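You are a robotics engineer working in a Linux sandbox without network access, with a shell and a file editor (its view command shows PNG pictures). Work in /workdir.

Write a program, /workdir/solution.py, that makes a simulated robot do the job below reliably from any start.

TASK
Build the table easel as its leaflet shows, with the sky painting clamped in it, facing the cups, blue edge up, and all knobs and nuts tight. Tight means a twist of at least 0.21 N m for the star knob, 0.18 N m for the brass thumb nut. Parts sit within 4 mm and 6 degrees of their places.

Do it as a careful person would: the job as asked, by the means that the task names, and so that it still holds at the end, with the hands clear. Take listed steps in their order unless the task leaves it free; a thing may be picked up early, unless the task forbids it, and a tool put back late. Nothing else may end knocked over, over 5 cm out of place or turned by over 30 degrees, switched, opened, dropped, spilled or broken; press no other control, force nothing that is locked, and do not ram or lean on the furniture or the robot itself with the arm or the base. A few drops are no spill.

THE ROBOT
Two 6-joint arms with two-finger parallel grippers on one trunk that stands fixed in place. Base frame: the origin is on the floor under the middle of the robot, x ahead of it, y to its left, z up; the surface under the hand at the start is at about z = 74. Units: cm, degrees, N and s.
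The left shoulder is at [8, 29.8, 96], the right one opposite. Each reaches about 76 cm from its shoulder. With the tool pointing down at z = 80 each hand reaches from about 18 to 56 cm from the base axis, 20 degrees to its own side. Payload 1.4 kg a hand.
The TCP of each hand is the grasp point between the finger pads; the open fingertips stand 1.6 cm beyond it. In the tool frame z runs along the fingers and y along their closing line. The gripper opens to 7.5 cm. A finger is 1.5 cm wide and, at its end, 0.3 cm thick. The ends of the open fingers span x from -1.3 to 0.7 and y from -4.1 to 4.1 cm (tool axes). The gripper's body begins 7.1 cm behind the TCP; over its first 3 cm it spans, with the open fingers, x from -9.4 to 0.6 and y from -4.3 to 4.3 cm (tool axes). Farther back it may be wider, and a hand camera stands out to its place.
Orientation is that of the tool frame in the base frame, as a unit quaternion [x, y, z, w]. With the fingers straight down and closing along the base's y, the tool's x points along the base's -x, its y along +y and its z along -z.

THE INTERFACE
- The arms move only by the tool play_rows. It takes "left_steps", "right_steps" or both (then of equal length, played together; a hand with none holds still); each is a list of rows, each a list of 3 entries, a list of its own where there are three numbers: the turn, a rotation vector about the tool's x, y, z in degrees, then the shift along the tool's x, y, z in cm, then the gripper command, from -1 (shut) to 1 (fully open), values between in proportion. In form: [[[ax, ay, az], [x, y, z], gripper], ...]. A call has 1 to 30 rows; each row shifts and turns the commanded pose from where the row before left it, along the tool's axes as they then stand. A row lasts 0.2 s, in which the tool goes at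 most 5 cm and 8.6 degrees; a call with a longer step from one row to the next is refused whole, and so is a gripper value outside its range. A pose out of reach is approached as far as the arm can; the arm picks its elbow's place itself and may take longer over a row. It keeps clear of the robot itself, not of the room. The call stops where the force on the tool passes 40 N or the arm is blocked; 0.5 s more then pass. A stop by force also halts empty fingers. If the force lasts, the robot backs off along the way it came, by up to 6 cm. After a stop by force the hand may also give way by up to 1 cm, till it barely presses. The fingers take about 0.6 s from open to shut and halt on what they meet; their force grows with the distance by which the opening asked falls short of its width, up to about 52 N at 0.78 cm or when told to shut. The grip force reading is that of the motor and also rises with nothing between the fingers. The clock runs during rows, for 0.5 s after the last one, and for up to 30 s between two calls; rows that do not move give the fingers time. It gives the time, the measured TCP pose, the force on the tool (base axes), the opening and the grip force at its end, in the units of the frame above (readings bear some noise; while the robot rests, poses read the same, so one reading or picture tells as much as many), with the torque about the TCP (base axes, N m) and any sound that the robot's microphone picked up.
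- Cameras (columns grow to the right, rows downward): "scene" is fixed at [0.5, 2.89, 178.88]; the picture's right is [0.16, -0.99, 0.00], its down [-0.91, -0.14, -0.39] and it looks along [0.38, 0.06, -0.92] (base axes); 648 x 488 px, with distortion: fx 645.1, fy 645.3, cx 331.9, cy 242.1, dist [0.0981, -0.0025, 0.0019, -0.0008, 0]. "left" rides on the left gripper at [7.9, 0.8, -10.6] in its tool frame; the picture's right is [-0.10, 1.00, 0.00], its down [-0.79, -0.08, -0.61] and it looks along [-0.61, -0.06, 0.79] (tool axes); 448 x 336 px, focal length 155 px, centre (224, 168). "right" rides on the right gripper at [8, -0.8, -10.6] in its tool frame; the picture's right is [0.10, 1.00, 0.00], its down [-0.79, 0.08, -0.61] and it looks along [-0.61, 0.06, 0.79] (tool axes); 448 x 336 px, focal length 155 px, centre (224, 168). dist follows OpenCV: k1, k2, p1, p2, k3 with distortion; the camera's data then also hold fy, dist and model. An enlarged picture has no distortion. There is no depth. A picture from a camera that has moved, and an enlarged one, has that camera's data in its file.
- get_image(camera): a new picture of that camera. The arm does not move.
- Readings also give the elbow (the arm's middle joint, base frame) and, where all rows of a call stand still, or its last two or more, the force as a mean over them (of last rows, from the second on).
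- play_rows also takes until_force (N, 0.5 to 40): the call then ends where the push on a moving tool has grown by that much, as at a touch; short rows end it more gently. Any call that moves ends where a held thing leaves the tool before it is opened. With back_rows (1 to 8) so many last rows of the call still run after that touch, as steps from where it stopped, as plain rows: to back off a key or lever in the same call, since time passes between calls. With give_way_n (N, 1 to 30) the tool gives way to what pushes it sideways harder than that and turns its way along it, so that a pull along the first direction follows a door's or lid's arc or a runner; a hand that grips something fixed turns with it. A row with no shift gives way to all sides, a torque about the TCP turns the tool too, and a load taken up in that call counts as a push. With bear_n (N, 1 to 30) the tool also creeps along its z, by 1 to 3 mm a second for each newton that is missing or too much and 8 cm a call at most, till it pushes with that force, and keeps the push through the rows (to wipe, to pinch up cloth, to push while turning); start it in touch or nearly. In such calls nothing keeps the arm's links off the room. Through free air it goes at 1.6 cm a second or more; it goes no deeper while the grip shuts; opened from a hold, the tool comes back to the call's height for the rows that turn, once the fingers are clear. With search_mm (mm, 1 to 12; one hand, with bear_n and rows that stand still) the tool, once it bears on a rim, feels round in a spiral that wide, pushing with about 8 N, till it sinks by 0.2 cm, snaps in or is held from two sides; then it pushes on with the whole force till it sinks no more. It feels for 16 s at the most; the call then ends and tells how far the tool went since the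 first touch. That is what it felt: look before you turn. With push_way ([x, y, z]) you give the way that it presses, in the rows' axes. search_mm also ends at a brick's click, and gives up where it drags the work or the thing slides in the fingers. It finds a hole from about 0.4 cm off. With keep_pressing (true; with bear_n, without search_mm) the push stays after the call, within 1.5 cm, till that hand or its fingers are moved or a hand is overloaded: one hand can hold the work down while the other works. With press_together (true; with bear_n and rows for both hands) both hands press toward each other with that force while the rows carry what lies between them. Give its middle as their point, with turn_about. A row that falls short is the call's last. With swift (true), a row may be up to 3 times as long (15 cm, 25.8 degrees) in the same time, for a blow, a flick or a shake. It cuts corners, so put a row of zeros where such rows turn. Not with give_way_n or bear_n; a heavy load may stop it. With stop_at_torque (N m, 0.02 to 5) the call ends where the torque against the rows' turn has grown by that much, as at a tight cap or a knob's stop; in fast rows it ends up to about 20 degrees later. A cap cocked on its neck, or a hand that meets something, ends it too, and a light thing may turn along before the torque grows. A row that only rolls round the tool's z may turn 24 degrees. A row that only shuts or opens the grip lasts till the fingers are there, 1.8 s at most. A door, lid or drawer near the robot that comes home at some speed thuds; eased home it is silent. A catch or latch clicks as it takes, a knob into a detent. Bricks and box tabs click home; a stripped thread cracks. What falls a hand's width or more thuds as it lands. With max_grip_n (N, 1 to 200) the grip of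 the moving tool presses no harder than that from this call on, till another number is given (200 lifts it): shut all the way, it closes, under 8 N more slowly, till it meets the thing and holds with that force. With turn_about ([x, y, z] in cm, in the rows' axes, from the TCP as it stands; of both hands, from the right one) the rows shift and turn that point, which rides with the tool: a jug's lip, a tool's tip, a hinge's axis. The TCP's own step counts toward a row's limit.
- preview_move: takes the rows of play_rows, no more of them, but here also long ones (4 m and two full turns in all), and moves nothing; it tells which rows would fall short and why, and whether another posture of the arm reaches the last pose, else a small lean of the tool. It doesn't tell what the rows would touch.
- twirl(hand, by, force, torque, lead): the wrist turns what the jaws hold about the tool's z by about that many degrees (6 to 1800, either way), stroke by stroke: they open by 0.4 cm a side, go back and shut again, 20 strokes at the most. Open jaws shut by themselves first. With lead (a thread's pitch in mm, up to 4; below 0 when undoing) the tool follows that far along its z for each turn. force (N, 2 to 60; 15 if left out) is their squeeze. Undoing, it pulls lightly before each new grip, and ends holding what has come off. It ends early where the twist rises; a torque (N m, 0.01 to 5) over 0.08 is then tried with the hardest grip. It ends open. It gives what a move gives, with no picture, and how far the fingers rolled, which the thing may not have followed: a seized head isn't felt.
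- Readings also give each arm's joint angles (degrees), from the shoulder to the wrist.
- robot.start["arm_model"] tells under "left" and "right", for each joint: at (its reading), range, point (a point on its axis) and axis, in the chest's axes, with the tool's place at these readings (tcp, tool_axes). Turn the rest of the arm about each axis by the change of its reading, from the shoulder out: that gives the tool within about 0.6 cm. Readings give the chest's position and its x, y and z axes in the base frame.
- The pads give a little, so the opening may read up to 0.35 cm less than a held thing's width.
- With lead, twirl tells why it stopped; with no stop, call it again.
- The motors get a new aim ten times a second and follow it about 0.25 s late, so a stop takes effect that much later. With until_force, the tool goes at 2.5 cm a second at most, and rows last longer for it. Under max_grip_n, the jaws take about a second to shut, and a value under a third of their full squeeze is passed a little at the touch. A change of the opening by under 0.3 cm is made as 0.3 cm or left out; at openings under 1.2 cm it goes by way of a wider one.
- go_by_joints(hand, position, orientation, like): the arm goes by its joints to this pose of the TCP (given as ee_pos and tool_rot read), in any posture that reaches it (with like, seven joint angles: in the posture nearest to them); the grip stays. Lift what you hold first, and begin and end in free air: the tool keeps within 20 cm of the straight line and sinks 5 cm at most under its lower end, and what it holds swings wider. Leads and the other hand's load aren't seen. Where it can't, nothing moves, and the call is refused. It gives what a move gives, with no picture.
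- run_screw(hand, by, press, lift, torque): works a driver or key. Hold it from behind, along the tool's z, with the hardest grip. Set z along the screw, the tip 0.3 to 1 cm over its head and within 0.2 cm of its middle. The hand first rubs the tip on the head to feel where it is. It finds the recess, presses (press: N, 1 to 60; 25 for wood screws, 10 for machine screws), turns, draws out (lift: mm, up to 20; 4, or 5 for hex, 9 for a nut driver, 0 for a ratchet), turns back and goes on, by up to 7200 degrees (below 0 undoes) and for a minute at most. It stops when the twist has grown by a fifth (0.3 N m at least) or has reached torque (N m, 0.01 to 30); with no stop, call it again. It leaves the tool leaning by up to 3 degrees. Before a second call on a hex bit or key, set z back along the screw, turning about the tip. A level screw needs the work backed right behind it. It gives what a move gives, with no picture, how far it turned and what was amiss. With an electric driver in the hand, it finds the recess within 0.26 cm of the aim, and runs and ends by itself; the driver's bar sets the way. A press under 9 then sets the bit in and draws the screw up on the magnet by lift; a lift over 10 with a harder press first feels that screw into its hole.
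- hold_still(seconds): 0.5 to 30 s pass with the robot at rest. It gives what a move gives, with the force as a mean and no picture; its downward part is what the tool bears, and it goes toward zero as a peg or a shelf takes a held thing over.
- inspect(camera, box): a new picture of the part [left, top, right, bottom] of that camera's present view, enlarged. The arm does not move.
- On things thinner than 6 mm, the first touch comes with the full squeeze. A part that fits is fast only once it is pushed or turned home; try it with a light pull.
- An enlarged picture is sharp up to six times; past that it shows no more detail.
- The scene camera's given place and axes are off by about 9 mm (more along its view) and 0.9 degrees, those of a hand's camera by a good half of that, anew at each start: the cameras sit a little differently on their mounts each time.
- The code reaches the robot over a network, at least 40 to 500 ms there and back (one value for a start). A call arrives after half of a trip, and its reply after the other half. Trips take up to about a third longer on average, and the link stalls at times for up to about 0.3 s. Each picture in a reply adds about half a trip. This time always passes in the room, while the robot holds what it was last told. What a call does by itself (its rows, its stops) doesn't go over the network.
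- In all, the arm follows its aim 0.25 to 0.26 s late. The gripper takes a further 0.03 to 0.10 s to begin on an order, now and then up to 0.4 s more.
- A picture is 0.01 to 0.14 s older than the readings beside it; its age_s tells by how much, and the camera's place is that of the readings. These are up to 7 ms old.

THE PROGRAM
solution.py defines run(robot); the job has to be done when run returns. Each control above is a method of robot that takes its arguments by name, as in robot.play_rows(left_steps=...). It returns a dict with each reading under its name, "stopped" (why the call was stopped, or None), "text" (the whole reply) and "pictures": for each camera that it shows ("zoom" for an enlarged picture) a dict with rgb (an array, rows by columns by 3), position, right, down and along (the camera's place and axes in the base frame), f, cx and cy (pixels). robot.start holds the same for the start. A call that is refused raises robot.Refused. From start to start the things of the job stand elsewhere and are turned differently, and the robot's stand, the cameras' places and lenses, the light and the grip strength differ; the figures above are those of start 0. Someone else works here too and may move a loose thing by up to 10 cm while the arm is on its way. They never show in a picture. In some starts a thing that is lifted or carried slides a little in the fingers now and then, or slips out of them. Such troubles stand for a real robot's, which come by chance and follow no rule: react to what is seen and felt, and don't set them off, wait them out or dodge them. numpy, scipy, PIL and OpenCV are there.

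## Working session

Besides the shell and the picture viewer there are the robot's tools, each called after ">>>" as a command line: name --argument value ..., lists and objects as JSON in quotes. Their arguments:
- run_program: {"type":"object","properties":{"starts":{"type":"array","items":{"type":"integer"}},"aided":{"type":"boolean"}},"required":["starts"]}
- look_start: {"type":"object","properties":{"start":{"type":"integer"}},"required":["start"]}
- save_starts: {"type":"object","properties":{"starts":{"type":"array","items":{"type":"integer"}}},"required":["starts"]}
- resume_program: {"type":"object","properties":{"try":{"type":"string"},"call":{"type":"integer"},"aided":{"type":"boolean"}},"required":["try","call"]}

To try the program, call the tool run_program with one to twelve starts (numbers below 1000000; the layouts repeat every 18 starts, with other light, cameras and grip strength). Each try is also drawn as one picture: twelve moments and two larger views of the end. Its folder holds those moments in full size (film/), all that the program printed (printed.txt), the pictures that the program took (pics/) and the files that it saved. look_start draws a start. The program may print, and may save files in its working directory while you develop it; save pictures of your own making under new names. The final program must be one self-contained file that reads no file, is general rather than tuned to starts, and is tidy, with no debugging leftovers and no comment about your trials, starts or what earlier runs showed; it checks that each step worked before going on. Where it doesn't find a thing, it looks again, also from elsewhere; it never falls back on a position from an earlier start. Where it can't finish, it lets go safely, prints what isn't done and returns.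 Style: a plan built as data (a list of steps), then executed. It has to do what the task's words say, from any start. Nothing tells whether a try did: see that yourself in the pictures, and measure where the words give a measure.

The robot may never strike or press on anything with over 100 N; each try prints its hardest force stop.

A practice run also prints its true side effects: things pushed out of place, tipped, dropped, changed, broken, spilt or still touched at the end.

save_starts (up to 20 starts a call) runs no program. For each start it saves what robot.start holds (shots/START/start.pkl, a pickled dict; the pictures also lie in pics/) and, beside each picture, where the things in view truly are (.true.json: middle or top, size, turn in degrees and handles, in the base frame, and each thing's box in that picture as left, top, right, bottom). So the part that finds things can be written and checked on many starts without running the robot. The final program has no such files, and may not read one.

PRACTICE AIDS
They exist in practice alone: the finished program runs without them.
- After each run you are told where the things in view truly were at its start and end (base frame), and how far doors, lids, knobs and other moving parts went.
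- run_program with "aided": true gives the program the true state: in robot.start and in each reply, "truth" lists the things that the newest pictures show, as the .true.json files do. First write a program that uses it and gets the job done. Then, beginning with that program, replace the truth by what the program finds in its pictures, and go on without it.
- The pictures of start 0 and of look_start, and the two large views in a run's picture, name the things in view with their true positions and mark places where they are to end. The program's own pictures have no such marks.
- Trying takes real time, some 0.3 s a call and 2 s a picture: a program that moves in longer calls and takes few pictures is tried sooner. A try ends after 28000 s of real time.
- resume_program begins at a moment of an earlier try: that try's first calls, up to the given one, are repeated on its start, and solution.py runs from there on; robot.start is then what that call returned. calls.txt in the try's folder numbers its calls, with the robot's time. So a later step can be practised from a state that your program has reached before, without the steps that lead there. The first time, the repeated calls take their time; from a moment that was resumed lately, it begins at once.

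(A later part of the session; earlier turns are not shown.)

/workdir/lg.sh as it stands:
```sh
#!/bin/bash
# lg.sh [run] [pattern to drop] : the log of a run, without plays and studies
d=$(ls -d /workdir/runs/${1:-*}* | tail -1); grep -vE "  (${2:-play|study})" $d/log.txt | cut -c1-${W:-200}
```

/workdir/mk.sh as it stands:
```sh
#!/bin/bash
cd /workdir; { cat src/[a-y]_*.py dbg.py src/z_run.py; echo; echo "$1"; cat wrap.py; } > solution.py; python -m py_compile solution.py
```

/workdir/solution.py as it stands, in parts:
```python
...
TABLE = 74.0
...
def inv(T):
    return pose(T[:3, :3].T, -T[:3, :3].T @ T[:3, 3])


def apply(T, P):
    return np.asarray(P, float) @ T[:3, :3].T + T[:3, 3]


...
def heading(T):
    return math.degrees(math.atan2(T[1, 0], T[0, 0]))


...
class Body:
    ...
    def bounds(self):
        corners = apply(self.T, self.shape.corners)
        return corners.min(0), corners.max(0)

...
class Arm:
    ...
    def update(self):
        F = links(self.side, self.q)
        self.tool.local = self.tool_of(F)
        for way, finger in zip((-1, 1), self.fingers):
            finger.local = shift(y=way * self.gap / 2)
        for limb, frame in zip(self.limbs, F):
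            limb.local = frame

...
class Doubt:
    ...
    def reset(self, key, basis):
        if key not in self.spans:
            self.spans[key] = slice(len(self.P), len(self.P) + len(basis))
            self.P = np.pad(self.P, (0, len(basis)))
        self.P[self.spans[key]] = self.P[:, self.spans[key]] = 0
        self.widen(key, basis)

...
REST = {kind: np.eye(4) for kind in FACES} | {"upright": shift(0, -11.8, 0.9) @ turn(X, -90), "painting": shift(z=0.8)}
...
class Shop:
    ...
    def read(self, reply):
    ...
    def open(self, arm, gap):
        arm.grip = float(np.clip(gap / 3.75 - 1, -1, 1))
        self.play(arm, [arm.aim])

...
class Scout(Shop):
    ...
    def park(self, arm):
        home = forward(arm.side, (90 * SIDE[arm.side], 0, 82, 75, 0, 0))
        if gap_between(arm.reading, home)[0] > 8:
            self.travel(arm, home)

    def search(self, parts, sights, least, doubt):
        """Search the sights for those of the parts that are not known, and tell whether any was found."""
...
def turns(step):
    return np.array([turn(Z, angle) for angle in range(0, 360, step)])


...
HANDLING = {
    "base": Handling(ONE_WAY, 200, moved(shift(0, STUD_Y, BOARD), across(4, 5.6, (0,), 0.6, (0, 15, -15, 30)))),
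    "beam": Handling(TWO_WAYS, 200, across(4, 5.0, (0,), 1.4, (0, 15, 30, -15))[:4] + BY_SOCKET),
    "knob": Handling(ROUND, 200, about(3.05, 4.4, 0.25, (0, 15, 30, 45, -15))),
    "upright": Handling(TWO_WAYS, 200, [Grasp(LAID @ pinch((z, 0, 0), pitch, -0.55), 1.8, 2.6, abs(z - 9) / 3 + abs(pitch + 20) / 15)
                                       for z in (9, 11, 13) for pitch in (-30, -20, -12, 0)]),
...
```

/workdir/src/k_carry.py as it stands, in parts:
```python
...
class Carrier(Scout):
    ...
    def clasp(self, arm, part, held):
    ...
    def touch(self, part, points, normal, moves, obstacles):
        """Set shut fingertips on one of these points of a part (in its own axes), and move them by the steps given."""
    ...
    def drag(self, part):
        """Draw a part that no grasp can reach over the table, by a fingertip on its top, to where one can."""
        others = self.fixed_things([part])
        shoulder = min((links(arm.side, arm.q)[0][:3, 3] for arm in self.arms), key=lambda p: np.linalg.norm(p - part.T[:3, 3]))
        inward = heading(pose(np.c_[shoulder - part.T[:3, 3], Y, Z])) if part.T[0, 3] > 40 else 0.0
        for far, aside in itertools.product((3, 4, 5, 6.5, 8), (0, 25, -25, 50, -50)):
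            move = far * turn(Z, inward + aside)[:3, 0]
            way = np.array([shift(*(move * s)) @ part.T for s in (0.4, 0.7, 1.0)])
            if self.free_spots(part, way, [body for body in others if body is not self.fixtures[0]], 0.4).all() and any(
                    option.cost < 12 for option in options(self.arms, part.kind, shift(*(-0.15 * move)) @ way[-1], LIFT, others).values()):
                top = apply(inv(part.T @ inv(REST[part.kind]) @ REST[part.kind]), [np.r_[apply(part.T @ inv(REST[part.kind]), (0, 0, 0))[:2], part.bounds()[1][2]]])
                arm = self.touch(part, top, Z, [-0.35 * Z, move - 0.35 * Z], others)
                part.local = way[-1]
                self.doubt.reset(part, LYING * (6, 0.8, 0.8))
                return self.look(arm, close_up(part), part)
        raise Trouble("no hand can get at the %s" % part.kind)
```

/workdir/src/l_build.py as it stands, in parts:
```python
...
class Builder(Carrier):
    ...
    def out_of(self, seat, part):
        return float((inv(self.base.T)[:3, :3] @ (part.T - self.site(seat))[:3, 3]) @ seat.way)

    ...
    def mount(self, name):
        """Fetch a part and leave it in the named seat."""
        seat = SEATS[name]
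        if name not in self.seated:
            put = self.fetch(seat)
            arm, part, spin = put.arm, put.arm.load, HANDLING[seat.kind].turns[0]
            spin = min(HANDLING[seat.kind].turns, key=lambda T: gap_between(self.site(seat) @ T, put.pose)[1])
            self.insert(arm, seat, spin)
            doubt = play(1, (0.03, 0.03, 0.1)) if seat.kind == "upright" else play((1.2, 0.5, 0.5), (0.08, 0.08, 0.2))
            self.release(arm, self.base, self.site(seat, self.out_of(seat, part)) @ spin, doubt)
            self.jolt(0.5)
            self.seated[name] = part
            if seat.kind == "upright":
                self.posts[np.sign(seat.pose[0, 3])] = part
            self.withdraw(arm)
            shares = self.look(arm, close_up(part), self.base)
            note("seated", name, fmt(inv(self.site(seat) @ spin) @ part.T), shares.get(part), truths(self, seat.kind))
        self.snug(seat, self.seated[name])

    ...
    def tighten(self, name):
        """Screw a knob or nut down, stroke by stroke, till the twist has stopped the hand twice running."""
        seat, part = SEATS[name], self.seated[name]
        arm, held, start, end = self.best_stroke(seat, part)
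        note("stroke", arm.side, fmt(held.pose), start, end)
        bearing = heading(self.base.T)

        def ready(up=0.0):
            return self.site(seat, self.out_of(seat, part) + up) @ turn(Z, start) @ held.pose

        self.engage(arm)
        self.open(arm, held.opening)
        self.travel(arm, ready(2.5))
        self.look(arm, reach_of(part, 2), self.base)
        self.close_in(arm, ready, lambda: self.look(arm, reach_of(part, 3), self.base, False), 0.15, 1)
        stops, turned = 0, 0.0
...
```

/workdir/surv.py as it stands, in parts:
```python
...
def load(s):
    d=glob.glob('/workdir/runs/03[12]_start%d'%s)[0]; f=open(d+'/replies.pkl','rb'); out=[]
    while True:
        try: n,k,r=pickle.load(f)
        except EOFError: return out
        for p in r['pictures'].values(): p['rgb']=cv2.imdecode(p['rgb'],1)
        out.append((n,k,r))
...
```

```bash
cd /workdir && cat > fake.py <<'EOF'
"""python fake.py layouts... : runs solution.py on a kinematic robot whose world is the program's own model"""
import sys,os,pickle,json,time,re,numpy as np
def run(s,code):
    os.makedirs('/workdir/tmp/fake%d'%s,exist_ok=True); os.chdir('/workdir/tmp/fake%d'%s)
    G={'__name__':'sol'}; exec(compile(code,'solution.py','exec'),G); G['truths']=lambda *a:[]
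    R=G['Rotation']
    class Fake:
        Refused=type('Refused',(Exception,),{})
        def __init__(f):
            f.start=pickle.load(open('/workdir/shots/%d/start.pkl'%s,'rb'))
            f.r={k:v for k,v in f.start.items() if k not in('pictures','truth')}; f.T={h:G['read_pose'](f.start,h) for h in('left','right')}; f.n=0; f.pics=0
        def play_rows(f,**k):
            G['_C'][0]+=1; f.r['stopped']=None; f.r['text']=''; m=3 if k.get('swift') else 1; f.r['time']+=.8; W=G['W']
            for h in f.T:
                rows=k.get(h+'_steps',[]); assert len(rows)<=30
                if 'stop_at_torque' in k and rows and min(W.out_of(G['SEATS'][n],p) for n,p in W.seated.items() if p.parent.kind=='tool')<0.03:
                    f.r['stopped']='torque'; rows=rows[:2]
                for a,b,g in rows:
                    assert np.linalg.norm(a)<8.61*m and np.linalg.norm(b)<5*m,(a,b)
                    f.T[h]=f.T[h]@G['twist'](np.r_[np.radians(a),b]); f.r[h+'_finger_gap']=3.75*(1+g) if g>-1 else W.__dict__.get('width',0); f.r['time']+=.2
                    q=G['inverse'](h,f.T[h])
                    if G['slack'](q)<-1: G['say']('LIMIT',h,q.round())
                f.r[h+'_ee_pos']=f.T[h][:3,3].round(4).tolist(); f.r[h+'_tool_rot']=R.from_matrix(f.T[h][:3,:3]).as_quat().tolist()
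            return dict(f.r)
    F=Fake(); B=G['Builder']; clasp=B.clasp; opn=B.open
    def begin(robot): G['W']=B(robot); return G['W']
    def checkpoint(w,k,step): G['say']('STEP',k,step[0],step[1] if len(step)>1 and isinstance(step[1],str) else '','cpu %.0f'%(time.process_time()-c)); return k<=int(os.environ.get('UPTO',99))
    G['begin']=begin; G['checkpoint']=checkpoint
    def fclasp(self,arm,part,held,*a,**k): self.width=held.width; return clasp(self,arm,part,held,*a,**k)
    def fopen(self,arm,gap): self.width=0; return opn(self,arm,gap)
    def shoot(*a,**k): F.pics+=1
    def survey(w):
        parts,clutter=pickle.load(open('/workdir/tmp/world%d.pkl'%s,'rb'))
        for b,(kind,T) in zip(w.parts,parts): b.local=T; w.things.append(b); w.doubt.reset(b,G['LYING'])
        w.clutter=G['Clutter'].__new__(G['Clutter']); w.clutter.__dict__.update(clutter); w.fixtures[1:]=[G['Body']('clutter',w.clutter,np.eye(4))]
        for arm in w.arms: w.park(arm)
    B.clasp=fclasp; B.open=fopen; B.shoot=shoot; B.survey=survey
    B.study=lambda self,views,targets=None,**k:{t:(1.0,100) for t in self.things}
    if os.path.exists('/workdir/hook.py'): exec(open('/workdir/hook.py').read(),G)
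    t=time.time(); c=time.process_time(); G['run'](F); G['_LOG'].close()
    L=open('log.txt').read().split('\n'); print('==',s,'%.0fs'%(time.time()-t),'sim %.0f pics %d calls %d'%(F.r['time'],F.pics,G['_C'][0]))
    keep=os.environ.get('K','TROUBLE|Error|File|LIMIT')
    print('\n'.join(l[:170] for l in L if re.search(keep,l) and '  play' not in l and 'turned' not in l),flush=True)
    return G
if __name__=='__main__':
    code=open('/workdir/solution.py').read()
    for s in sys.argv[1:]: G=run(int(s),code)
EOF
python - <<'EOF'
import re
p='/workdir/src/k_carry.py'; s=open(p).read()
old=s[s.index("                top = apply(inv(part.T @ inv(REST"):s.index("                arm = self.touch(part, top")]
s=s.replace(old,"                top = apply(inv(REST[part.kind]), [(0, 0, part.bounds()[1][2] - TABLE)])\n")
open(p,'w').write(s)
p='/workdir/src/l_build.py'; s=open(p).read()
s=s.replace("arm, part, spin = put.arm, put.arm.load, HANDLING[seat.kind].turns[0]","arm, part = put.arm, put.arm.load")
s=s.replace("        bearing = heading(self.base.T)\n\n","\n")
open(p,'w').write(s)
EOF
./mk.sh && OMP_NUM_THREADS=1 K='STEP|choose|stroke|relay|shift|place|touch|TROUBLE|Error|File|LIMIT' timeout 550 python fake.py 12
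```

```text
done
== 12 25s sim 1364 pics 288 calls 507
   0 #0 STEP 0 survey  cpu 0
  10 #2 STEP 1 mount foot beam cpu 0
  10 #2 shift beam left 4 [30. 51. 74.] [0. 0. 0.]
  41 #13 choose beam 0.5 left 0
  77 #25 STEP 2 mount left knob cpu 1
  77 #25 choose knob 0.0 left 0
 106 #36 STEP 3 tighten left knob cpu 1
 106 #36 stroke left [0.1 0.  1.8] [  0. 180.   0.] 530.0 360.0
 229 #89 STEP 4 mount right knob cpu 2
 229 #89 choose knob 0.5 left 0
 260 #100 STEP 5 tighten right knob cpu 2
 260 #100 stroke left [-0.08  0.    1.93] [  0. 165.   0.] 500.0 330.0
 382 #153 STEP 6 face_easel  cpu 2
 382 #153 place [34. 14. 74.] [  0.   0. -50.] 46.7 102.3 [ 8.2  3.4  5.5  9.7 11.8  3.6  9.   1.4  0.5  1.  40.   2.8]
 382 #153 place [38. 12. 74.] [  0.   0. -50.] 47.0 63.9 [8.1 3.3 5.5 5.5 9.9 3.6 9.1 1.4 0.5 1.  7.8 2.8]
 382 #153 place [32. 12. 74.] [  0.   0. -60.] 47.4 74.1 [ 8.1  4.   5.7 40.  10.8]
 382 #153 place [38. 16. 74.] [  0.   0. -50.] 47.7 61.9 [7.9 2.9 5.7 5.9 9.6 3.7 9.3 1.7 0.6 0.9 5.5 2.8]
 382 #153 place [32. 10. 74.] [  0.   0. -70.] 48.2 65.6 [ 7.6  2.6  9.9 40. ]
 382 #153 place [32. 16. 74.] [  0.   0. -60.] 48.9 63.3 [ 7.8  4.2  5.8 40. ]
 382 #153 place [36. 14. 74.] [  0.   0. -60.] 49.4 66.2 [ 7.6  2.3  6.6  7.5  9.2  3.8  9.6  2.   0.5  0.9 10.8]
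 382 #153 place [32. 14. 74.] [  0.   0. -70.] 51.9 67.1 [ 7.1  4.6  9.9 40. ]
 382 #153 place [40. 14. 74.] [  0.   0. -60.] 52.2 62.9 [ 6.8  1.9  7.8  9.2  8.9  3.8 10.1  2.   0.5  0.9  2.7  2.7]
 382 #153 place [36. 12. 74.] [  0.   0. -70.] 53.5 99.1 [ 6.4  2.5  7.7  9.9  9.4  3.8 10.3  2.   0.6  0.9 40. ]
 382 #153 place [34. 12. 74.] [  0.   0. -80.] 55.9 65.1 [ 5.4  4.1 10.  40. ]
 382 #153 place [40. 16. 74.] [  0.   0. -70.] 56.2 63.2 [ 5.2  2.4  7.7  9.4 10.9  3.9 11.   2.3  0.5  0.9  3.4]
 382 #153 shift base left 0 [38. 16. 74.] [  0.   0. -50.]
 412 #164 STEP 7 lay_ready  cpu 13
 412 #164 relay ledge inf 3.5
 412 #164 shift ledge left 6 [45. 48. 74.] [0. 0. 0.]
 439 #175 relay clamp inf 2.3
 439 #175 shift clamp right 0 [ 36. -12.  74.] [  0.   0. -45.]
 480 #189 relay nut inf 3.6
 480 #189 shift nut left 2 [45. 27. 74.] [  0.   0. -75.]
 520 #202 STEP 8 mount right upright cpu 17
 520 #202 choose upright 2.3 left 1
 556 #214 STEP 9 mount left upright cpu 17
 556 #214 choose upright 2.9 left 1
 599 #228 STEP 10 mount right peg cpu 18
 599 #228 choose peg 5.9 left 7
 653 #242 STEP 11 mount left peg cpu 18
 653 #242 choose peg 6.4 left 7
 708 #257 STEP 12 mount ledge cpu 19
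 708 #257 choose ledge 2.3 left 2
 767 #273 STEP 13 mount painting cpu 19
 767 #273 choose painting 3.7 left 12
 807 #286 STEP 14 mount top clamp cpu 20
 807 #286 choose clamp 1.4 left 2
 847 #299 STEP 15 mount head rail cpu 20
 847 #299 choose rail 1.6 left 2
 883 #311 STEP 16 mount left nut cpu 20
 883 #311 choose nut 0.8 left 0
 917 #323 STEP 17 tighten left nut cpu 21
 917 #323 stroke left [-0.21  0.    2.  ] [  0. 155.   0.] 460.0 330.0
1062 #391 STEP 18 mount right nut cpu 21
1062 #391 choose nut 1.0 left 1
1103 #404 STEP 19 tighten right nut cpu 22
1103 #404 stroke left [-0.42  0.    1.89] [  0. 135.   0.] 450.0 320.0
1261 #476 STEP 20 mount left cup cpu 22
1261 #476 choose cup 3.1 right 1
1300 #489 STEP 21 mount right cup cpu 23
1300 #489 choose cup 2.8 left 1
1353 #505 STEP 22 stand_clear  cpu 24
```

```bash
cd /workdir && cat > allfake.sh <<'EOF'
export OMP_NUM_THREADS=1; cd /workdir; L="${@:-0 1 2 3 4 5 6 7 8 9 10 11 12 13 14 15 16 17}"; echo $L | tr ' ' '\n' | xargs -P 2 -I{} sh -c 'python fake.py {} > tmp/f{}.txt 2>&1'; for s in $L; do cat tmp/f$s.txt | uniq -f2 | head -${N:-12}; done
EOF
chmod +x allfake.sh; timeout 570 ./allfake.sh
```

```text
Not done: ('mount', 'left cup') no hand can bring the cup to its seat
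== 0 22s sim 1300 pics 261 calls 486
1300 #486 TROUBLE mount no hand can bring the cup to its seat
Not done: ('mount', 'left peg') there is no free way for the left arm
== 1 19s sim 628 pics 127 calls 220
 628 #220 TROUBLE mount there is no free way for the left arm
done
== 2 17s sim 1259 pics 263 calls 465

Not done: ('mount', 'right knob') no finger can get at the knob
== 3 2s sim 202 pics 36 calls 78
 202 #78 TROUBLE mount no finger can get at the knob
Not done: ('mount', 'painting') no hand can bring the painting to its seat
== 4 14s sim 754 pics 150 calls 259
 754 #259 TROUBLE mount no hand can bring the painting to its seat
Not done: ('mount', 'painting') no hand can bring the painting to its seat
== 5 16s sim 732 pics 150 calls 255
 732 #255 TROUBLE mount no hand can bring the painting to its seat
Not done: ('mount', 'painting') no hand can bring the painting to its seat
== 6 26s sim 749 pics 165 calls 263
 749 #263 TROUBLE mount no hand can bring the painting to its seat
Not done: ('mount', 'painting') no hand can bring the painting to its seat
== 7 14s sim 767 pics 165 calls 268
 767 #268 TROUBLE mount no hand can bring the painting to its seat
done
== 8 25s sim 1257 pics 275 calls 475

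done
== 9 17s sim 1379 pics 286 calls 511

Not done: ('mount', 'left cup') there is no free way for the left arm
== 10 29s sim 1247 pics 244 calls 465
1247 #465 TROUBLE mount there is no free way for the left arm
Not done: ('mount', 'painting') no hand can bring the painting to its seat
== 11 23s sim 765 pics 165 calls 269
 765 #269 TROUBLE mount no hand can bring the painting to its seat
done
== 12 26s sim 1364 pics 288 calls 507

Not done: ('mount', 'painting') no hand can bring the painting to its seat
== 13 24s sim 743 pics 155 calls 259
 743 #259 TROUBLE mount no hand can bring the painting to its seat
Not done: ('mount', 'painting') no hand can bring the painting to its seat
== 14 26s sim 761 pics 155 calls 261
 761 #261 TROUBLE mount no hand can bring the painting to its seat
Not done: ('mount', 'painting') no hand can bring the painting to its seat
== 15 11s sim 721 pics 145 calls 248
 721 #248 TROUBLE mount no hand can bring the painting to its seat
Not done: ('mount', 'ledge') no hand can bring the ledge to its seat
== 16 24s sim 993 pics 219 calls 375
 786 #279 TROUBLE mount no hand can bring the ledge to its seat
Not done: ('mount', 'painting') no hand can bring the painting to its seat
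== 17 11s sim 764 pics 171 calls 270
 764 #270 TROUBLE mount no hand can bring the painting to its seat
```

>>> run_program --starts '[56,62,63,66]' --aided true

```text
start 56: the program ran to its end; ended at 1067 s after 515 calls; force stops 0; side effects: easel base on the floor; easel beam on the floor; easel knob0 on the floor; easel knob1 on the floor; easel post0 is still touched; picture: runs/033_start56/film.png
truly, at the start (base frame, cm): easel base middle [44.5, 22.2, 77.5], turned -91.0 degrees; foot beam middle [26.3, 21.4, 75.8], turned -94.0 degrees; easel upright middle [40.3, 38.5, 74.9], turned -94.0 degrees; ledge peg middle [57.5, 7.1, 76.4], turned 39.0 degrees; dipper cup middle [25.8, -13.2, 75.7], turned 82.0 degrees; easel upright middle [41.9, 44.4, 74.9], turned -90.0 degrees; ledge peg middle [51.3, 2.8, 76.4], turned -161.0 degrees; dipper cup middle [35.4, -10.2, 75.7], turned -131.0 degrees; canvas ledge middle [37.3, 52.0, 76.0], turned -9.0 degrees; sky painting middle [53.1, -9.9, 81.3], turned -89.0 degrees; top clamp middle [43.2, -2.8, 75.1], turned -89.0 degrees; head rail middle [27.4, 0.0, 74.6], turned -103.0 degrees; star knob middle [33.9, -0.5, 74.7], turned -124.0 degrees; brass thumb nut middle [33.7, 9.2, 74.7], turned 99.0 degrees; star knob middle [64.1, 9.0, 74.7], turned -125.0 degrees; brass thumb nut middle [55.6, 17.4, 74.7], turned -173.0 degrees
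truly, at the end (base frame, cm): easel base middle [4.2, 54.2, 2.1], turned 28.0 degrees; foot beam middle [5.8, 51.3, 3.6], turned 28.0 degrees; easel upright middle [5.2, 63.9, 107.4], turned -1.0 degrees; ledge peg middle [57.5, 7.1, 76.4], turned 39.0 degrees; dipper cup middle [25.8, -13.2, 75.7], turned 82.0 degrees; easel upright middle [41.8, 46.4, 74.9], turned -101.0 degrees; ledge peg middle [51.3, 2.8, 76.4], turned -161.0 degrees; dipper cup middle [35.4, -10.2, 75.7], turned -131.0 degrees; canvas ledge middle [37.1, 53.7, 76.0], turned -23.0 degrees; sky painting middle [53.1, -9.9, 81.3], turned -89.0 degrees; top clamp middle [43.2, -2.8, 75.1], turned -89.0 degrees; head rail middle [27.4, 0.0, 74.6], turned -103.0 degrees; star knob middle [-2.5, 45.4, 1.4], turned -8.0 degrees; brass thumb nut middle [33.7, 9.2, 74.7], turned 99.0 degrees; star knob middle [15.2, 54.9, 1.4], turned 107.0 degrees; brass thumb nut middle [55.6, 17.4, 74.7], turned -173.0 degrees
Not done: ('mount', 'right upright') the base is nowhere to be seen

start 62: the program ran to its end; ended at 1074 s after 489 calls; force stops 0; side effects: none; picture: runs/033_start62/film.png
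truly, at the start (base frame, cm): easel base middle [42.3, 16.6, 77.5], turned -85.0 degrees; foot beam middle [27.9, 18.0, 75.8], turned -96.0 degrees; easel upright middle [46.7, 32.9, 74.9], turned -92.0 degrees; ledge peg middle [61.1, 26.6, 76.4], turned 99.0 degrees; dipper cup middle [31.9, -22.8, 75.7], turned -101.0 degrees; easel upright middle [40.6, 38.2, 74.9], turned -90.0 degrees; ledge peg middle [51.7, 49.9, 76.4], turned -171.0 degrees; dipper cup middle [35.7, -14.7, 75.7], turned -110.0 degrees; canvas ledge middle [36.8, 44.9, 76.0], turned -6.0 degrees; sky painting middle [54.8, -14.8, 81.3], turned -70.0 degrees; top clamp middle [44.5, -10.5, 75.1], turned -90.0 degrees; head rail middle [27.3, -8.0, 74.6], turned -100.0 degrees; star knob middle [35.2, -2.0, 74.7], turned 19.0 degrees; brass thumb nut middle [59.9, 13.7, 74.7], turned -42.0 degrees; star knob middle [65.2, 1.5, 74.7], turned 113.0 degrees; brass thumb nut middle [56.4, 1.8, 74.7], turned 8.0 degrees
truly, at the end (base frame, cm): easel base middle [43.2, 13.2, 77.5], turned -60.0 degrees; foot beam middle [46.3, 15.2, 77.8], turned -60.0 degrees; easel upright middle [46.7, 32.9, 74.9], turned -92.0 degrees; ledge peg middle [61.1, 26.6, 76.4], turned 99.0 degrees; dipper cup middle [31.9, -22.8, 75.7], turned -101.0 degrees; easel upright middle [40.6, 38.2, 74.9], turned -90.0 degrees; ledge peg middle [51.7, 49.9, 76.4], turned -171.0 degrees; dipper cup middle [35.7, -14.7, 75.7], turned -110.0 degrees; canvas ledge middle [36.1, 49.3, 76.0], turned -15.0 degrees; sky painting middle [54.8, -14.8, 81.3], turned -70.0 degrees; top clamp middle [44.5, -10.5, 75.1], turned -90.0 degrees; head rail middle [27.3, -8.0, 74.6], turned -100.0 degrees; star knob middle [41.4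, 23.8, 80.3], turned 54.0 degrees; brass thumb nut middle [59.9, 13.7, 74.7], turned -42.0 degrees; star knob middle [51.4, 6.4, 80.3], turned 150.0 degrees; canvas holder middle [54.8, -14.8, 75.5], turned -70.0 degrees
truly, parts that move: light switch rocker turns from -7 (shut) to 7 (open) degrees: 7 at the start, 7 to 7 on the way, 7 at the end
Not done: ('lay_ready', ['right upright', 'left upright', 'right peg', 'left peg', 'ledge', 'painting', 'top clamp', 'head rail', 'left nut', 'right nut', 'left cup', 'right cup']) the nut is not where it was

start 63: the program ran to its end; ended at 1625 s after 648 calls; force stops 0; side effects: easel post0 is still touched; picture: runs/033_start63/film.png
truly, at the start (base frame, cm): easel base middle [44.1, 16.3, 77.5], turned -88.0 degrees; foot beam middle [26.5, 17.3, 75.8], turned -86.0 degrees; easel upright middle [40.6, 33.0, 74.9], turned -90.0 degrees; ledge peg middle [32.1, 15.0, 76.4], turned 45.0 degrees; dipper cup middle [26.2, -19.7, 75.7], turned -12.0 degrees; easel upright middle [40.1, 36.8, 74.9], turned -92.0 degrees; ledge peg middle [58.9, -1.5, 76.4], turned -20.0 degrees; dipper cup middle [37.7, -21.5, 75.7], turned 152.0 degrees; canvas ledge middle [38.3, 48.4, 76.0], turned 11.0 degrees; sky painting middle [67.2, -7.0, 81.3], turned -117.0 degrees; top clamp middle [48.9, -10.1, 75.1], turned -71.0 degrees; head rail middle [27.8, -8.7, 74.6], turned -95.0 degrees; star knob middle [39.3, -2.3, 74.7], turned 93.0 degrees; brass thumb nut middle [56.7, 3.9, 74.7], turned 119.0 degrees; star knob middle [60.2, -20.2, 74.7], turned -136.0 degrees; brass thumb nut middle [56.8, 37.5, 74.7], turned 68.0 degrees
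truly, at the end (base frame, cm): easel base middle [43.8, 11.8, 77.5], turned -81.0 degrees; foot beam middle [47.5, 12.4, 77.8], turned -81.0 degrees; easel upright middle [48.3, 7.8, 93.2], turned -79.0 degrees; ledge peg middle [32.1, 15.0, 76.4], turned 45.0 degrees; dipper cup middle [26.2, -19.7, 75.7], turned -12.0 degrees; easel upright middle [40.1, 36.8, 74.9], turned -92.0 degrees; ledge peg middle [42.8, -8.6, 76.4], turned -20.0 degrees; dipper cup middle [37.7, -21.5, 75.7], turned 152.0 degrees; canvas ledge middle [42.1, 51.0, 76.0], turned 0.0 degrees; sky painting middle [67.2, -7.0, 81.3], turned -117.0 degrees; top clamp middle [51.2, -17.7, 75.1], turned -45.0 degrees; head rail middle [27.8, -8.7, 74.6], turned -95.0 degrees; star knob middle [46.0, 22.2, 80.3], turned -163.0 degrees; brass thumb nut middle [48.3, -6.1, 74.7], turned 74.0 degrees; star knob middle [49.1, 2.5, 80.3], turned 174.0 degrees; brass thumb nut middle [56.8, 37.5, 74.7], turned 68.0 degrees
Not done: ('mount', 'right upright') the left hand falls short

start 66: the program ran to its end; ended at 669 s after 176 calls; force stops 0; side effects: none; picture: runs/033_start66/film.png
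truly, at the start (base frame, cm): easel base middle [40.6, 16.6, 77.5], turned -91.0 degrees; foot beam middle [22.0, 17.4, 75.8], turned -90.0 degrees; easel upright middle [41.8, 34.0, 74.9], turned -88.0 degrees; ledge peg middle [60.2, -1.2, 76.4], turned 69.0 degrees; dipper cup middle [25.9, -18.6, 75.7], turned 143.0 degrees; easel upright middle [35.6, 38.2, 74.9], turned -90.0 degrees; ledge peg middle [58.4, 4.7, 76.4], turned -95.0 degrees; dipper cup middle [36.3, -25.4, 75.7], turned 110.0 degrees; canvas ledge middle [35.6, 43.6, 76.0], turned 0.0 degrees; sky painting middle [49.1, -12.6, 81.3], turned -92.0 degrees; top clamp middle [39.5, -11.3, 75.1], turned 82.0 degrees; head rail middle [24.4, -5.4, 74.6], turned -92.0 degrees; star knob middle [31.4, -3.9, 74.7], turned 71.0 degrees; brass thumb nut middle [55.0, 15.6, 74.7], turned 171.0 degrees; star knob middle [29.3, 17.0, 74.7], turned 69.0 degrees; brass thumb nut middle [52.1, 2.7, 74.7], turned 126.0 degrees
truly, at the end (base frame, cm): easel base middle [40.6, 16.6, 77.5], turned -91.0 degrees; foot beam middle [22.0, 17.4, 75.8], turned -90.0 degrees; easel upright middle [41.8, 34.0, 74.9], turned -88.0 degrees; ledge peg middle [60.2, -1.2, 76.4], turned 69.0 degrees; dipper cup middle [25.9, -18.6, 75.7], turned 143.0 degrees; easel upright middle [35.6, 38.2, 74.9], turned -90.0 degrees; ledge peg middle [58.4, 4.7, 76.4], turned -95.0 degrees; dipper cup middle [36.3, -25.4, 75.7], turned 110.0 degrees; canvas ledge middle [35.6, 43.6, 76.0], turned 0.0 degrees; sky painting middle [49.1, -12.6, 81.3], turned -92.0 degrees; top clamp middle [39.5, -11.3, 75.1], turned 82.0 degrees; head rail middle [24.4, -5.4, 74.6], turned -92.0 degrees; star knob middle [31.4, -3.9, 74.7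], turned 71.0 degrees; brass thumb nut middle [55.0, 15.6, 74.7], turned 171.0 degrees; star knob middle [29.3, 17.0, 74.7], turned 69.0 degrees; brass thumb nut middle [52.1, 2.7, 74.7], turned 126.0 degrees
Not done: ('survey',) not found: nut, nut, peg, peg
```

```bash
cd /workdir; W=230 ./lg.sh 033_start56 | head -150
```

```text
   0 #0 STEP 0 survey  cpu 0 real 0
   8 #8 find base 1.11 [44.4 22.  74. ] [ -0.   -0.  -90.9]
   8 #8 find beam 1.12 [26.  21.2 74. ] [ 0.   0.  85.9]
   8 #8 find ledge 1.19 [37.2 52.  74. ] [ 0.   0.  -9.3]
   8 #8 find clamp 1.14 [42.8 -2.8 74. ] [  0.    0.  -88.7]
   8 #8 find upright 1.22 [28.6 44.3 74.9] [-69.5  68.9 -68.9]
   8 #8 find upright 1.16 [27.43 39.28 74.9 ] [-67.2  72.4 -72.4]
   8 #8 find rail 1.23 [27.2 -0.  74. ] [ 0.   0.  76.6]
   8 #8 find painting 1.09 [ 53.2 -10.   74.8] [  0.    0.  -89.1]
  56 #20 find base 1.1 [44.55 22.21 74.  ] [ -0.   -0.  -90.9]
  56 #20 find beam 1.08 [26.34 21.42 74.  ] [ 0.   0.  85.8]
  56 #20 find ledge 1.14 [37.26 52.09 74.  ] [ 0.   0.  -9.3]
  56 #20 find clamp 1.17 [43.21 -2.81 74.  ] [  0.    0.  -88.8]
  56 #20 find upright 1.19 [28.82 44.35 74.9 ] [-69.5  68.9 -68.9]
  56 #20 find upright 1.14 [27.27 39.53 74.9 ] [-67.2  72.5 -72.5]
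  56 #20 find rail 1.12 [27.4   0.04 74.  ] [ 0.   0.  76.8]
  56 #20 find painting 1.11 [53.2  -9.87 74.8 ] [  0.    0.  -89.1]
  56 #20 find cup 0.94 [ 25.85 -13.27  74.  ] [0. 0. 0.]
  56 #20 find cup 0.93 [ 35.49 -10.28  74.  ] [0. 0. 0.]
  56 #20 find knob 0.96 [33.94 -0.51 74.  ] [0. 0. 0.]
  56 #20 find knob 0.9 [64.16  8.97 74.  ] [0. 0. 0.]
  56 #20 find nut 0.9 [33.77  9.36 74.  ] [ 0.  0. -0.]
  56 #20 find nut 0.79 [55.66 17.37 74.  ] [0. 0. 0.]
  56 #20 find peg 0.84 [51.47  2.82 74.  ] [0. 0. 0.]
  56 #20 find peg 0.83 [57.59  7.14 74.  ] [ 0.  0. -0.]
  56 #20 find nut 0.81 [55.2  17.36 74.  ] [0. 0. 0.]
  56 #20 STEP 1 mount foot beam cpu 37 real 95
  56 #20 choose beam 0.7 left 0
  95 #26 align [-0.08  0.09  0.01] [-0.2 -0.2 -0.3]
 103 #30 lifted [-0.02  0.    0.  ] [0.  0.2 0.1]
 108 #32 seen 6.5 [-0.15  0.07  6.5 ] [ 0.8 -1.4  0. ] [44.34 22.12 74.  ] [ -0.   -0.  -90.9]
 116 #36 seen 5.3 [-0.06 -0.07  5.3 ] [ 0.   0.2 -0. ] [44.32 22.13 74.  ] [ -0.   -0.  -90.8]
 116 #36 align [ 0.05 -0.07  0.05] [-0.   0.2  0. ]
 124 #40 seen 5.32 [-0.12 -0.03  5.32] [-0.   0.1  0.1] [44.31 22.13 74.  ] [ -0.   -0.  -90.9]
 124 #40 align [ 0.12 -0.03  0.03] [ 0.   0.1 -0.1]
 136 #44 entry [0. 0.] 4.2 4.289159371086498 [0.01 0.01 4.29] [ 0. -0. -0.]
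 136 #45 seen 4.35 [ 0.02 -0.    4.35] [ 0.   0.1 -0.1] [44.27 22.15 74.  ] [ -0.   -0.  -90.8]
 148 #46 down None -0.06489826469798743 [ 0.13  0.06 -0.06] [ 0.1 -0.2 -0.1]
 148 #47 seen 0.02 [0.06 0.06 0.02] [ 0.1 -0.1  0.1] [44.28 22.15 74.  ] [ -0.   -0.  -90.9]
 152 #50 seated foot beam [-0.01  0.03  0.14] [-0.5  0.6 -0.2] (np.float64(0.9556650246305419), 203) [([44.6, 22.2, 77.5], -91.0, 0), ([48.4, 22.1, 77.8], -91.0, 0)]
 152 #50 STEP 2 mount left knob cpu 39 real 154
 152 #50 choose knob 0.3 left 0
 162 #57 align [ 0.19  0.13 -0.01] [0.  0.1 0.1]
 182 #67 lifted [-0.27  0.01 -0.35] [-0.5 -1.6 -0. ]
 190 #70 seen 2.99 [0.14 0.5  2.99] [-0.7 -0.3 -0.3] [44.49 22.21 74.  ] [ -0.  -0. -91.]
 193 #73 seen 2.75 [0.   0.05 2.75] [-0.1  0.1  0. ] [44.51 22.2  74.  ] [ -0.  -0. -91.]
 193 #73 align [-0.    0.05 -0.15] [ 0.1  0.1 -0. ]
 202 #78 seen 1.86 [ 0.11 -0.11  1.86] [-0.4 -0.  -0. ] [44.51 22.2  74.  ] [ -0.  -0. -91.]
 202 #78 align [-0.11 -0.1  -0.11] [ 0.4 -0.   0. ]
 206 #81 seen 1.68 [-0.08  0.04  1.68] [-0.   0.2 -0. ] [44.5  22.22 74.  ] [ -0.  -0. -91.]
 206 #81 align [0.07 0.04 0.07] [0.  0.2 0. ]
 218 #85 entry [0. 0.] 0.44999999999999996 1.108785917810991 [-0.1  -0.06  1.11] [-0.5  0.6  0.1]
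 234 #86 felt 1.1957463156671224 [ 0.02 -0.05  1.2 ] [-1.   1.   1.3]
 234 #88 seen 1.32 [-0.14 -0.13  1.32] [-1.2  1.1  1. ] [44.5  22.24 74.  ] [ -0.   -0.  -90.9]
 245 #94 seen 1.72 [0.11 0.24 1.72] [-0.  -0.  -0.1] [44.5  22.22 74.  ] [ -0.  -0. -91.]
 245 #94 align [-0.11  0.24  0.03] [ 0.  -0.   0.1]
 248 #97 seen 1.74 [-0.09  0.06  1.74] [ 0.1 -0.1 -0. ] [44.49 22.23 74.  ] [ -0.  -0. -91.]
 248 #97 align [0.09 0.06 0.01] [-0.1 -0.1  0. ]
 260 #101 entry [0. 0.] 0.44999999999999996 0.5841099160649037 [ 0.03 -0.02  0.58] [-0.2  0.1 -0.1]
 260 #103 seen 0.67 [ 0.12 -0.02  0.67] [-0.4  0.1 -0.2] [44.48 22.23 74.  ] [ -0.   -0.  -90.9]
 264 #107 seated left knob [0.   0.   0.81] [ 0.1  0.  -0. ] (np.float64(0.8636363636363636), 176) [([44.5, 22.2, 77.5], -91.0, 0), ([48.5, 32.1, 81.1], -20.0, 0), ([64.1, 9.0, 74.7], -125.0, 0)]
 264 #107 STEP 3 tighten left knob cpu 44 real 242
 264 #107 stroke left [0.1 0.  1.8] [  0. 180.   0.] 535.0 365.0
 272 #113 align [-0.05 -0.07 -0.09] [-0.   0.1 -0.1]
 282 #118 turned 170 170 out 0.71 dragged -0.1 None [0.09 0.02 0.11] [-0.4  0.2  0.6] [44.55 22.24 74.  ] [ -0.   -0.  -90.8]
 292 #123 turned 339 169 out 0.66 dragged -0.2 None [ 0.23 -0.01  0.1 ] [-0.3  0.4  0.6] [44.52 22.33 74.  ] [ -0.   -0.  -90.6]
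 304 #129 turned 509 170 out 0.62 dragged 0.1 None [0.12 0.13 0.01] [-0.1  0.3  0.6] [44.54 22.39 74.  ] [ -0.   -0.  -90.7]
 317 #135 turned 678 170 out 0.56 dragged -0.0 None [ 0.13  0.23 -0.01] [-0.2  0.3  0.6] [44.52 22.43 74.  ] [ -0.   -0.  -90.7]
 329 #141 turned 847 169 out 0.49 dragged -0.1 None [ 0.13 -0.12  0.14] [-0.4  0.3  0.5] [44.51 22.44 74.  ] [ -0.   -0.  -90.5]
 341 #147 turned 1017 170 out 0.43 dragged 0.2 None [0.03 0.17 0.04] [-0.6  0.3  0.2] [44.53 22.49 74.  ] [ -0.   -0.  -90.7]
 354 #153 turned 1186 170 out 0.41 dragged 0.4 None [-0.08  0.2   0.25] [-0.4 -0.1 -0.3] [44.52 22.45 74.  ] [ -0.   -0.  -91.1]
 371 #161 turned 1356 170 out 0.39 dragged 0.2 None [0.03 0.13 0.2 ] [-0.5 -0.  -0.1] [44.47 22.43 74.  ] [ -0.   -0.  -91.3]
 384 #167 turned 1526 170 out 0.32 dragged 0.2 None [0.16 0.2  0.06] [-0.7  0.2  0.2] [44.53 22.49 74.  ] [ -0.   -0.  -91.5]
 397 #173 turned 1695 169 out 0.28 dragged -0.1 None [ 0.   -0.03  0.05] [-0.6 -0.1  0.5] [44.51 22.5  74.  ] [ -0.   -0.  -91.4]
 416 #179 turned 1865 170 out 0.24 dragged 0.1 None [-0.44 -0.13 -0.01] [-0.2 -0.7  0.3] [44.45 22.45 74.  ] [ -0.   -0.  -91.6]
 439 #188 turned 2034 170 out 0.19 dragged 0.1 None [-0.44 -0.03 -0.04] [-0.3 -0.6  0.1] [44.43 22.45 74.  ] [ -0.   -0.  -91.7]
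 449 #193 TROUBLE tighten the fingers did not close on the knob
 449 #193 stroke left [0.1 0.  1.8] [  0. 180.   0.] 535.0 365.0
 458 #200 align [0.   0.14 0.07] [ 0.1 -0.3  0.1]
 478 #207 turned 169 169 out 0.12 dragged 0.2 None [-0.8  -0.41 -0.15] [ 0.4 -0.5 -0.2] [44.29 22.48 74.  ] [ -0.   -0.  -92.6]
 492 #215 turned 171 3 out 0.11 dragged -0.2 stopped in row 3 (left hand): the torque grew by the amount asked; the [ 0.06 -0.31 -0.15] [ 0.6  0.2 -0.3] [44.3  22.49 74.  ] [ -0.   -0.  -92.4]
 505 #223 turned 174 3 out 0.10 dragged -0.2 stopped in row 4 (left hand): the torque grew by the amount asked; the [ 0.03 -0.12 -0.13] [0.1 0.2 0.1] [44.28 22.51 74.  ] [ -0.   -0.  -92.2]
 505 #223 tight left knob [([44.4, 22.6, 77.5], -92.0, 0), ([48.4, 32.5, 80.3], -55.0, 0), ([64.1, 9.0, 74.7], -125.0, 0)]
 508 #224 STEP 4 mount right knob cpu 50 real 458
 508 #224 choose knob 2.8 left 3
 520 #232 align [-0.03  0.    0.06] [ 0.1  0.1 -0. ]
 533 #239 lifted [ 0.03 -0.   -0.15] [-0.   0.7 -0. ]
 538 #242 seen 3.14 [-0.2  -0.03  3.14] [0.2 0.3 0.1] [44.33 22.55 74.  ] [ -0.   -0.  -92.1]
 548 #247 seen 1.57 [-0.29  0.15  1.57] [0.1 0.3 0. ] [44.35 22.54 74.  ] [ -0.  -0. -92.]
 548 #247 align [ 0.32  0.14 -0.07] [-0.1  0.3  0.1]
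 557 #252 seen 1.85 [0.09 0.05 1.85] [-0.1 -0.1 -0.1] [44.35 22.53 74.  ] [ -0.   -0.  -92.1]
 557 #252 align [-0.13  0.05 -0.01] [ 0.1 -0.1  0. ]
 568 #256 entry [0. 0.] 0.44999999999999996 0.678430174989586 [0.25 0.01 0.68] [-0.2 -0.7  0. ]
 568 #258 seen 0.77 [0.3  0.08 0.77] [-0.1 -0.7  0.3] [44.31 22.52 74.  ] [ -0.   -0.  -92.3]
 572 #262 seated right knob [-0.02  0.03  0.85] [-0.4  1.   0. ] (np.float64(0.7740112994350282), 177) [([44.3, 22.6, 77.5], -92.0, 0), ([48.4, 32.4, 80.3], -56.0, 0), ([47.7, 12.4, 81.1], -157.0, 0)]
 572 #262 STEP 5 tighten right knob cpu 53 real 503
 572 #262 stroke left [0.1 0.  1.8] [  0. 180.   0.] 515.0 345.0
 583 #268 align [-0.05 -0.09 -0.02] [ 0.1 -0.  -0.2]
 592 #273 turned 169 169 out 0.82 dragged -0.1 None [ 0.12  0.01 -0.01] [-0.1  0.2  0.7] [44.21 22.59 74.  ] [ -0.   -0.  -92.2]
 603 #278 turned 338 170 out 0.80 dragged -0.6 None [0.1  0.27 0.03] [-0.1  0.1  0.8] [44.26 22.59 74.  ] [ -0.   -0.  -91.6]
 615 #284 turned 507 169 out 0.76 dragged 0.3 None [-0.01 -0.08 -0.09] [0.4 0.3 0.1] [44.22 22.53 74.  ] [ -0.   -0.  -91.9]
 625 #289 turned 677 169 out 0.73 dragged -0.0 None [ 0.   -0.05 -0.2 ] [0.3 0.2 0.4] [44.22 22.53 74.  ] [ -0.   -0.  -91.9]
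 642 #297 turned 846 169 out 0.68 dragged -0.0 None [0.04 0.14 0.24] [-0.4  0.3  0.4] [44.18 22.54 74.  ] [ -0.   -0.  -91.9]
 654 #303 turned 1015 169 out 0.60 dragged 0.0 None [0.06 0.1  0.17] [-0.5  0.3  0.6] [44.19 22.55 74.  ] [ -0.   -0.  -91.9]
 672 #311 turned 1185 170 out 0.55 dragged 0.0 None [ 0.04  0.17 -0.11] [0.1 0.  0.3] [44.23 22.44 74.  ] [ -0.   -0.  -91.9]
 690 #319 turned 1355 170 out 0.50 dragged -0.3 None [ 0.06  0.12 -0.16] [0.3 0.1 0.6] [44.29 22.44 74.  ] [ -0.   -0.  -91.6]
 702 #325 turned 1524 170 out 0.44 dragged 0.1 None [0.08 0.13 0.04] [-0.2  0.2  0. ] [44.27 22.44 74.  ] [ -0.   -0.  -91.7]
 720 #333 turned 1694 169 out 0.36 dragged -0.4 None [0.02 0.35 0.1 ] [-0.3  0.2  0.7] [44.33 22.37 74.  ] [ -0.   -0.  -91.3]
 739 #340 turned 1863 169 out 0.28 dragged 0.2 None [-0.08 -0.05 -0.09] [-0.1  0.   0. ] [44.32 22.39 74.  ] [ -0.   -0.  -91.5]
 754 #346 turned 2032 169 out 0.24 dragged 0.0 None [ 0.03  0.16 -0.01] [-0.5  0.1  0.1] [44.31 22.4  74.  ] [ -0.   -0.  -91.5]
 775 #355 turned 2185 152 out 0.19 dragged 0.2 stopped in row 4 (left hand): the torque grew by the amount asked; the [-0.41 -0.1  -0.07] [ 0.2 -0.8 -0.5] [44.3  22.41 74.  ] [ -0.   -0.  -91.7]
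 788 #363 turned 2186 1 out 0.15 dragged -0.0 stopped in row 3 (left hand): the torque grew by the amount asked; the [ 0.06 -0.07 -0.05] [-0.2  0.1  0.1] [44.29 22.41 74.  ] [ -0.   -0.  -91.7]
 788 #363 tight right knob [([44.4, 22.3, 77.5], -92.0, 0), ([48.5, 32.2, 80.3], -55.0, 0), ([47.9, 12.2, 80.3], 176.0, 0)]
 790 #364 STEP 6 face_easel  cpu 58 real 659
 790 #364 place [38. 22. 74.] [  0.   0. -50.] 35.3 44.8 [6.1 2.6 3.4 8.8 2.3 4.2 2.5 2.3 0.6 0.6 3.7 2.2]
 790 #364 shift base left 0 [38. 22. 74.] [  0.   0. -50.]
 804 #369 align [ 0.03  0.03 -0.1 ] [-0.1  0.1 -0.1]
 817 #375 lifted [0.03 0.01 0.01] [ 0.2 -0.   0.1]
 827 #379 align [-0.11 -0.12  0.15] [-0.2 -0.   0.2]
 833 #383 STEP 7 lay_ready  cpu 61 real 703
 833 #383 STEP 8 mount right upright cpu 64 real 706
 833 #383 choose upright 2.9 left 1
 848 #389 align [ 0.1  -0.07  0.28] [-0.   0.4 -0. ]
 863 #396 lifted [ 0.02  0.13 -0.02] [ 0.5 -0.2  0.5]
 872 #400 seen 5.01 [-0.3  -0.21  5.01] [-1.   0.4  0. ] [38.14 21.89 74.  ] [  0.   0. -50.]
 880 #405 seen 3.88 [ 0.09 -0.07  3.88] [-0.5 -0.1 -0.2] [38.12 21.88 74.  ] [  0.   0. -50.]
 880 #405 align [ 0.05 -0.07  0.04] [ 0.2  0.5 -0. ]
 884 #406 entry [0. 0.] 2.8 3.4821272802305145 [-0.01  0.73  3.48] [ 1.6 -0.3  0.9]
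 890 #407 felt 1.7863573329727132 [0.04 0.86 1.79] [ 3.4 -0.6  0.6]
 890 #409 seen 1.84 [0.1  0.77 1.84] [ 4.  -0.8  0.1] [38.17 21.87 74.  ] [  0.    0.  -49.6]
 893 #410 down stopped in row 4 (left hand): the force  1.790637476460006 [-0.04  0.49  1.79] [ 1.4 -0.2  0.8]
 893 #412 seen 1.78 [0.04 0.49 1.78] [ 1.7 -0.2  0.9] [38.18 21.91 74.  ] [  0.    0.  -49.8]
 895 #413 down stopped in row 4 (left hand): the force  1.7890469746636484 [0.07 0.52 1.79] [ 1.7 -0.8  1. ]
 895 #415 seen 1.77 [0.03 0.48 1.77] [ 1.9 -0.8  0.8] [38.23 21.89 74.  ] [  0.    0.  -49.6]
 898 #416 down stopped in row 4 (left hand): the force  1.7538523976001272 [0.04 0.54 1.75] [ 1.5 -0.3  0.8]
 898 #418 seen 1.74 [0.04 0.45 1.74] [ 1.7 -0.3  1.1] [38.3  21.98 74.  ] [  0.    0.  -49.9]
 901 #419 down stopped in row 4 (left hand): the force  1.6876258434234046 [0.07 0.31 1.69] [ 1.2 -0.8  0.8]
 901 #421 seen 1.73 [0.   0.34 1.73] [ 1.3 -0.8  0.3] [38.28 21.85 74.  ] [  0.    0.  -49.4]
 904 #422 down stopped in row 3 (left hand): the force  1.7519628343941065 [-0.03  0.37  1.75] [ 1.2 -0.3  0.5]
 904 #424 seen 1.73 [-0.02  0.33  1.73] [ 1.4 -0.4  0.4] [38.3  21.85 74.  ] [  0.    0.  -49.3]
 907 #425 down stopped in row 4 (left hand): the force  1.7128473124717658 [-0.04  0.32  1.71] [ 1.2 -0.2  0.5]
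 907 #427 seen 1.71 [-0.01  0.33  1.71] [ 1.2 -0.2  0.5] [38.27 21.84 74.  ] [  0.    0.  -49.2]
 909 #428 down stopped in row 4 (left hand): the force  1.6974483692962679 [-0.02  0.43  1.7 ] [ 1.4 -0.4  0.8]
 909 #430 seen 1.69 [-0.    0.37  1.69] [ 1.6 -0.4  0.8] [38.31 21.87 74.  ] [  0.    0.  -49.2]
 912 #431 down stopped in row 4 (left hand): the force  1.6995022047302655 [0.01 0.53 1.7 ] [ 1.1 -0.5  0.6]
 912 #433 seen 1.64 [0.07 0.4  1.64] [ 1.2 -0.5  0.6] [38.39 21.99 74.  ] [  0.    0.  -49.2]
 915 #434 down stopped in row 4 (left hand): the force  1.621102873576774 [0.06 0.35 1.62] [ 1.3 -0.2  0.7]
 915 #436 seen 1.62 [0.07 0.43 1.62] [ 1.3 -0.1  1. ] [38.32 22.   74.  ] [  0.    0.  -49.6]
 918 #437 down stopped in row 4 (left hand): the force  1.6039232320038934 [0.09 0.41 1.6 ] [ 1.2 -0.9  0.7]
 918 #439 seen 1.61 [0.09 0.41 1.61] [ 1.3 -0.9  1. ] [38.32 22.06 74.  ] [  0.    0.  -49.9]
```

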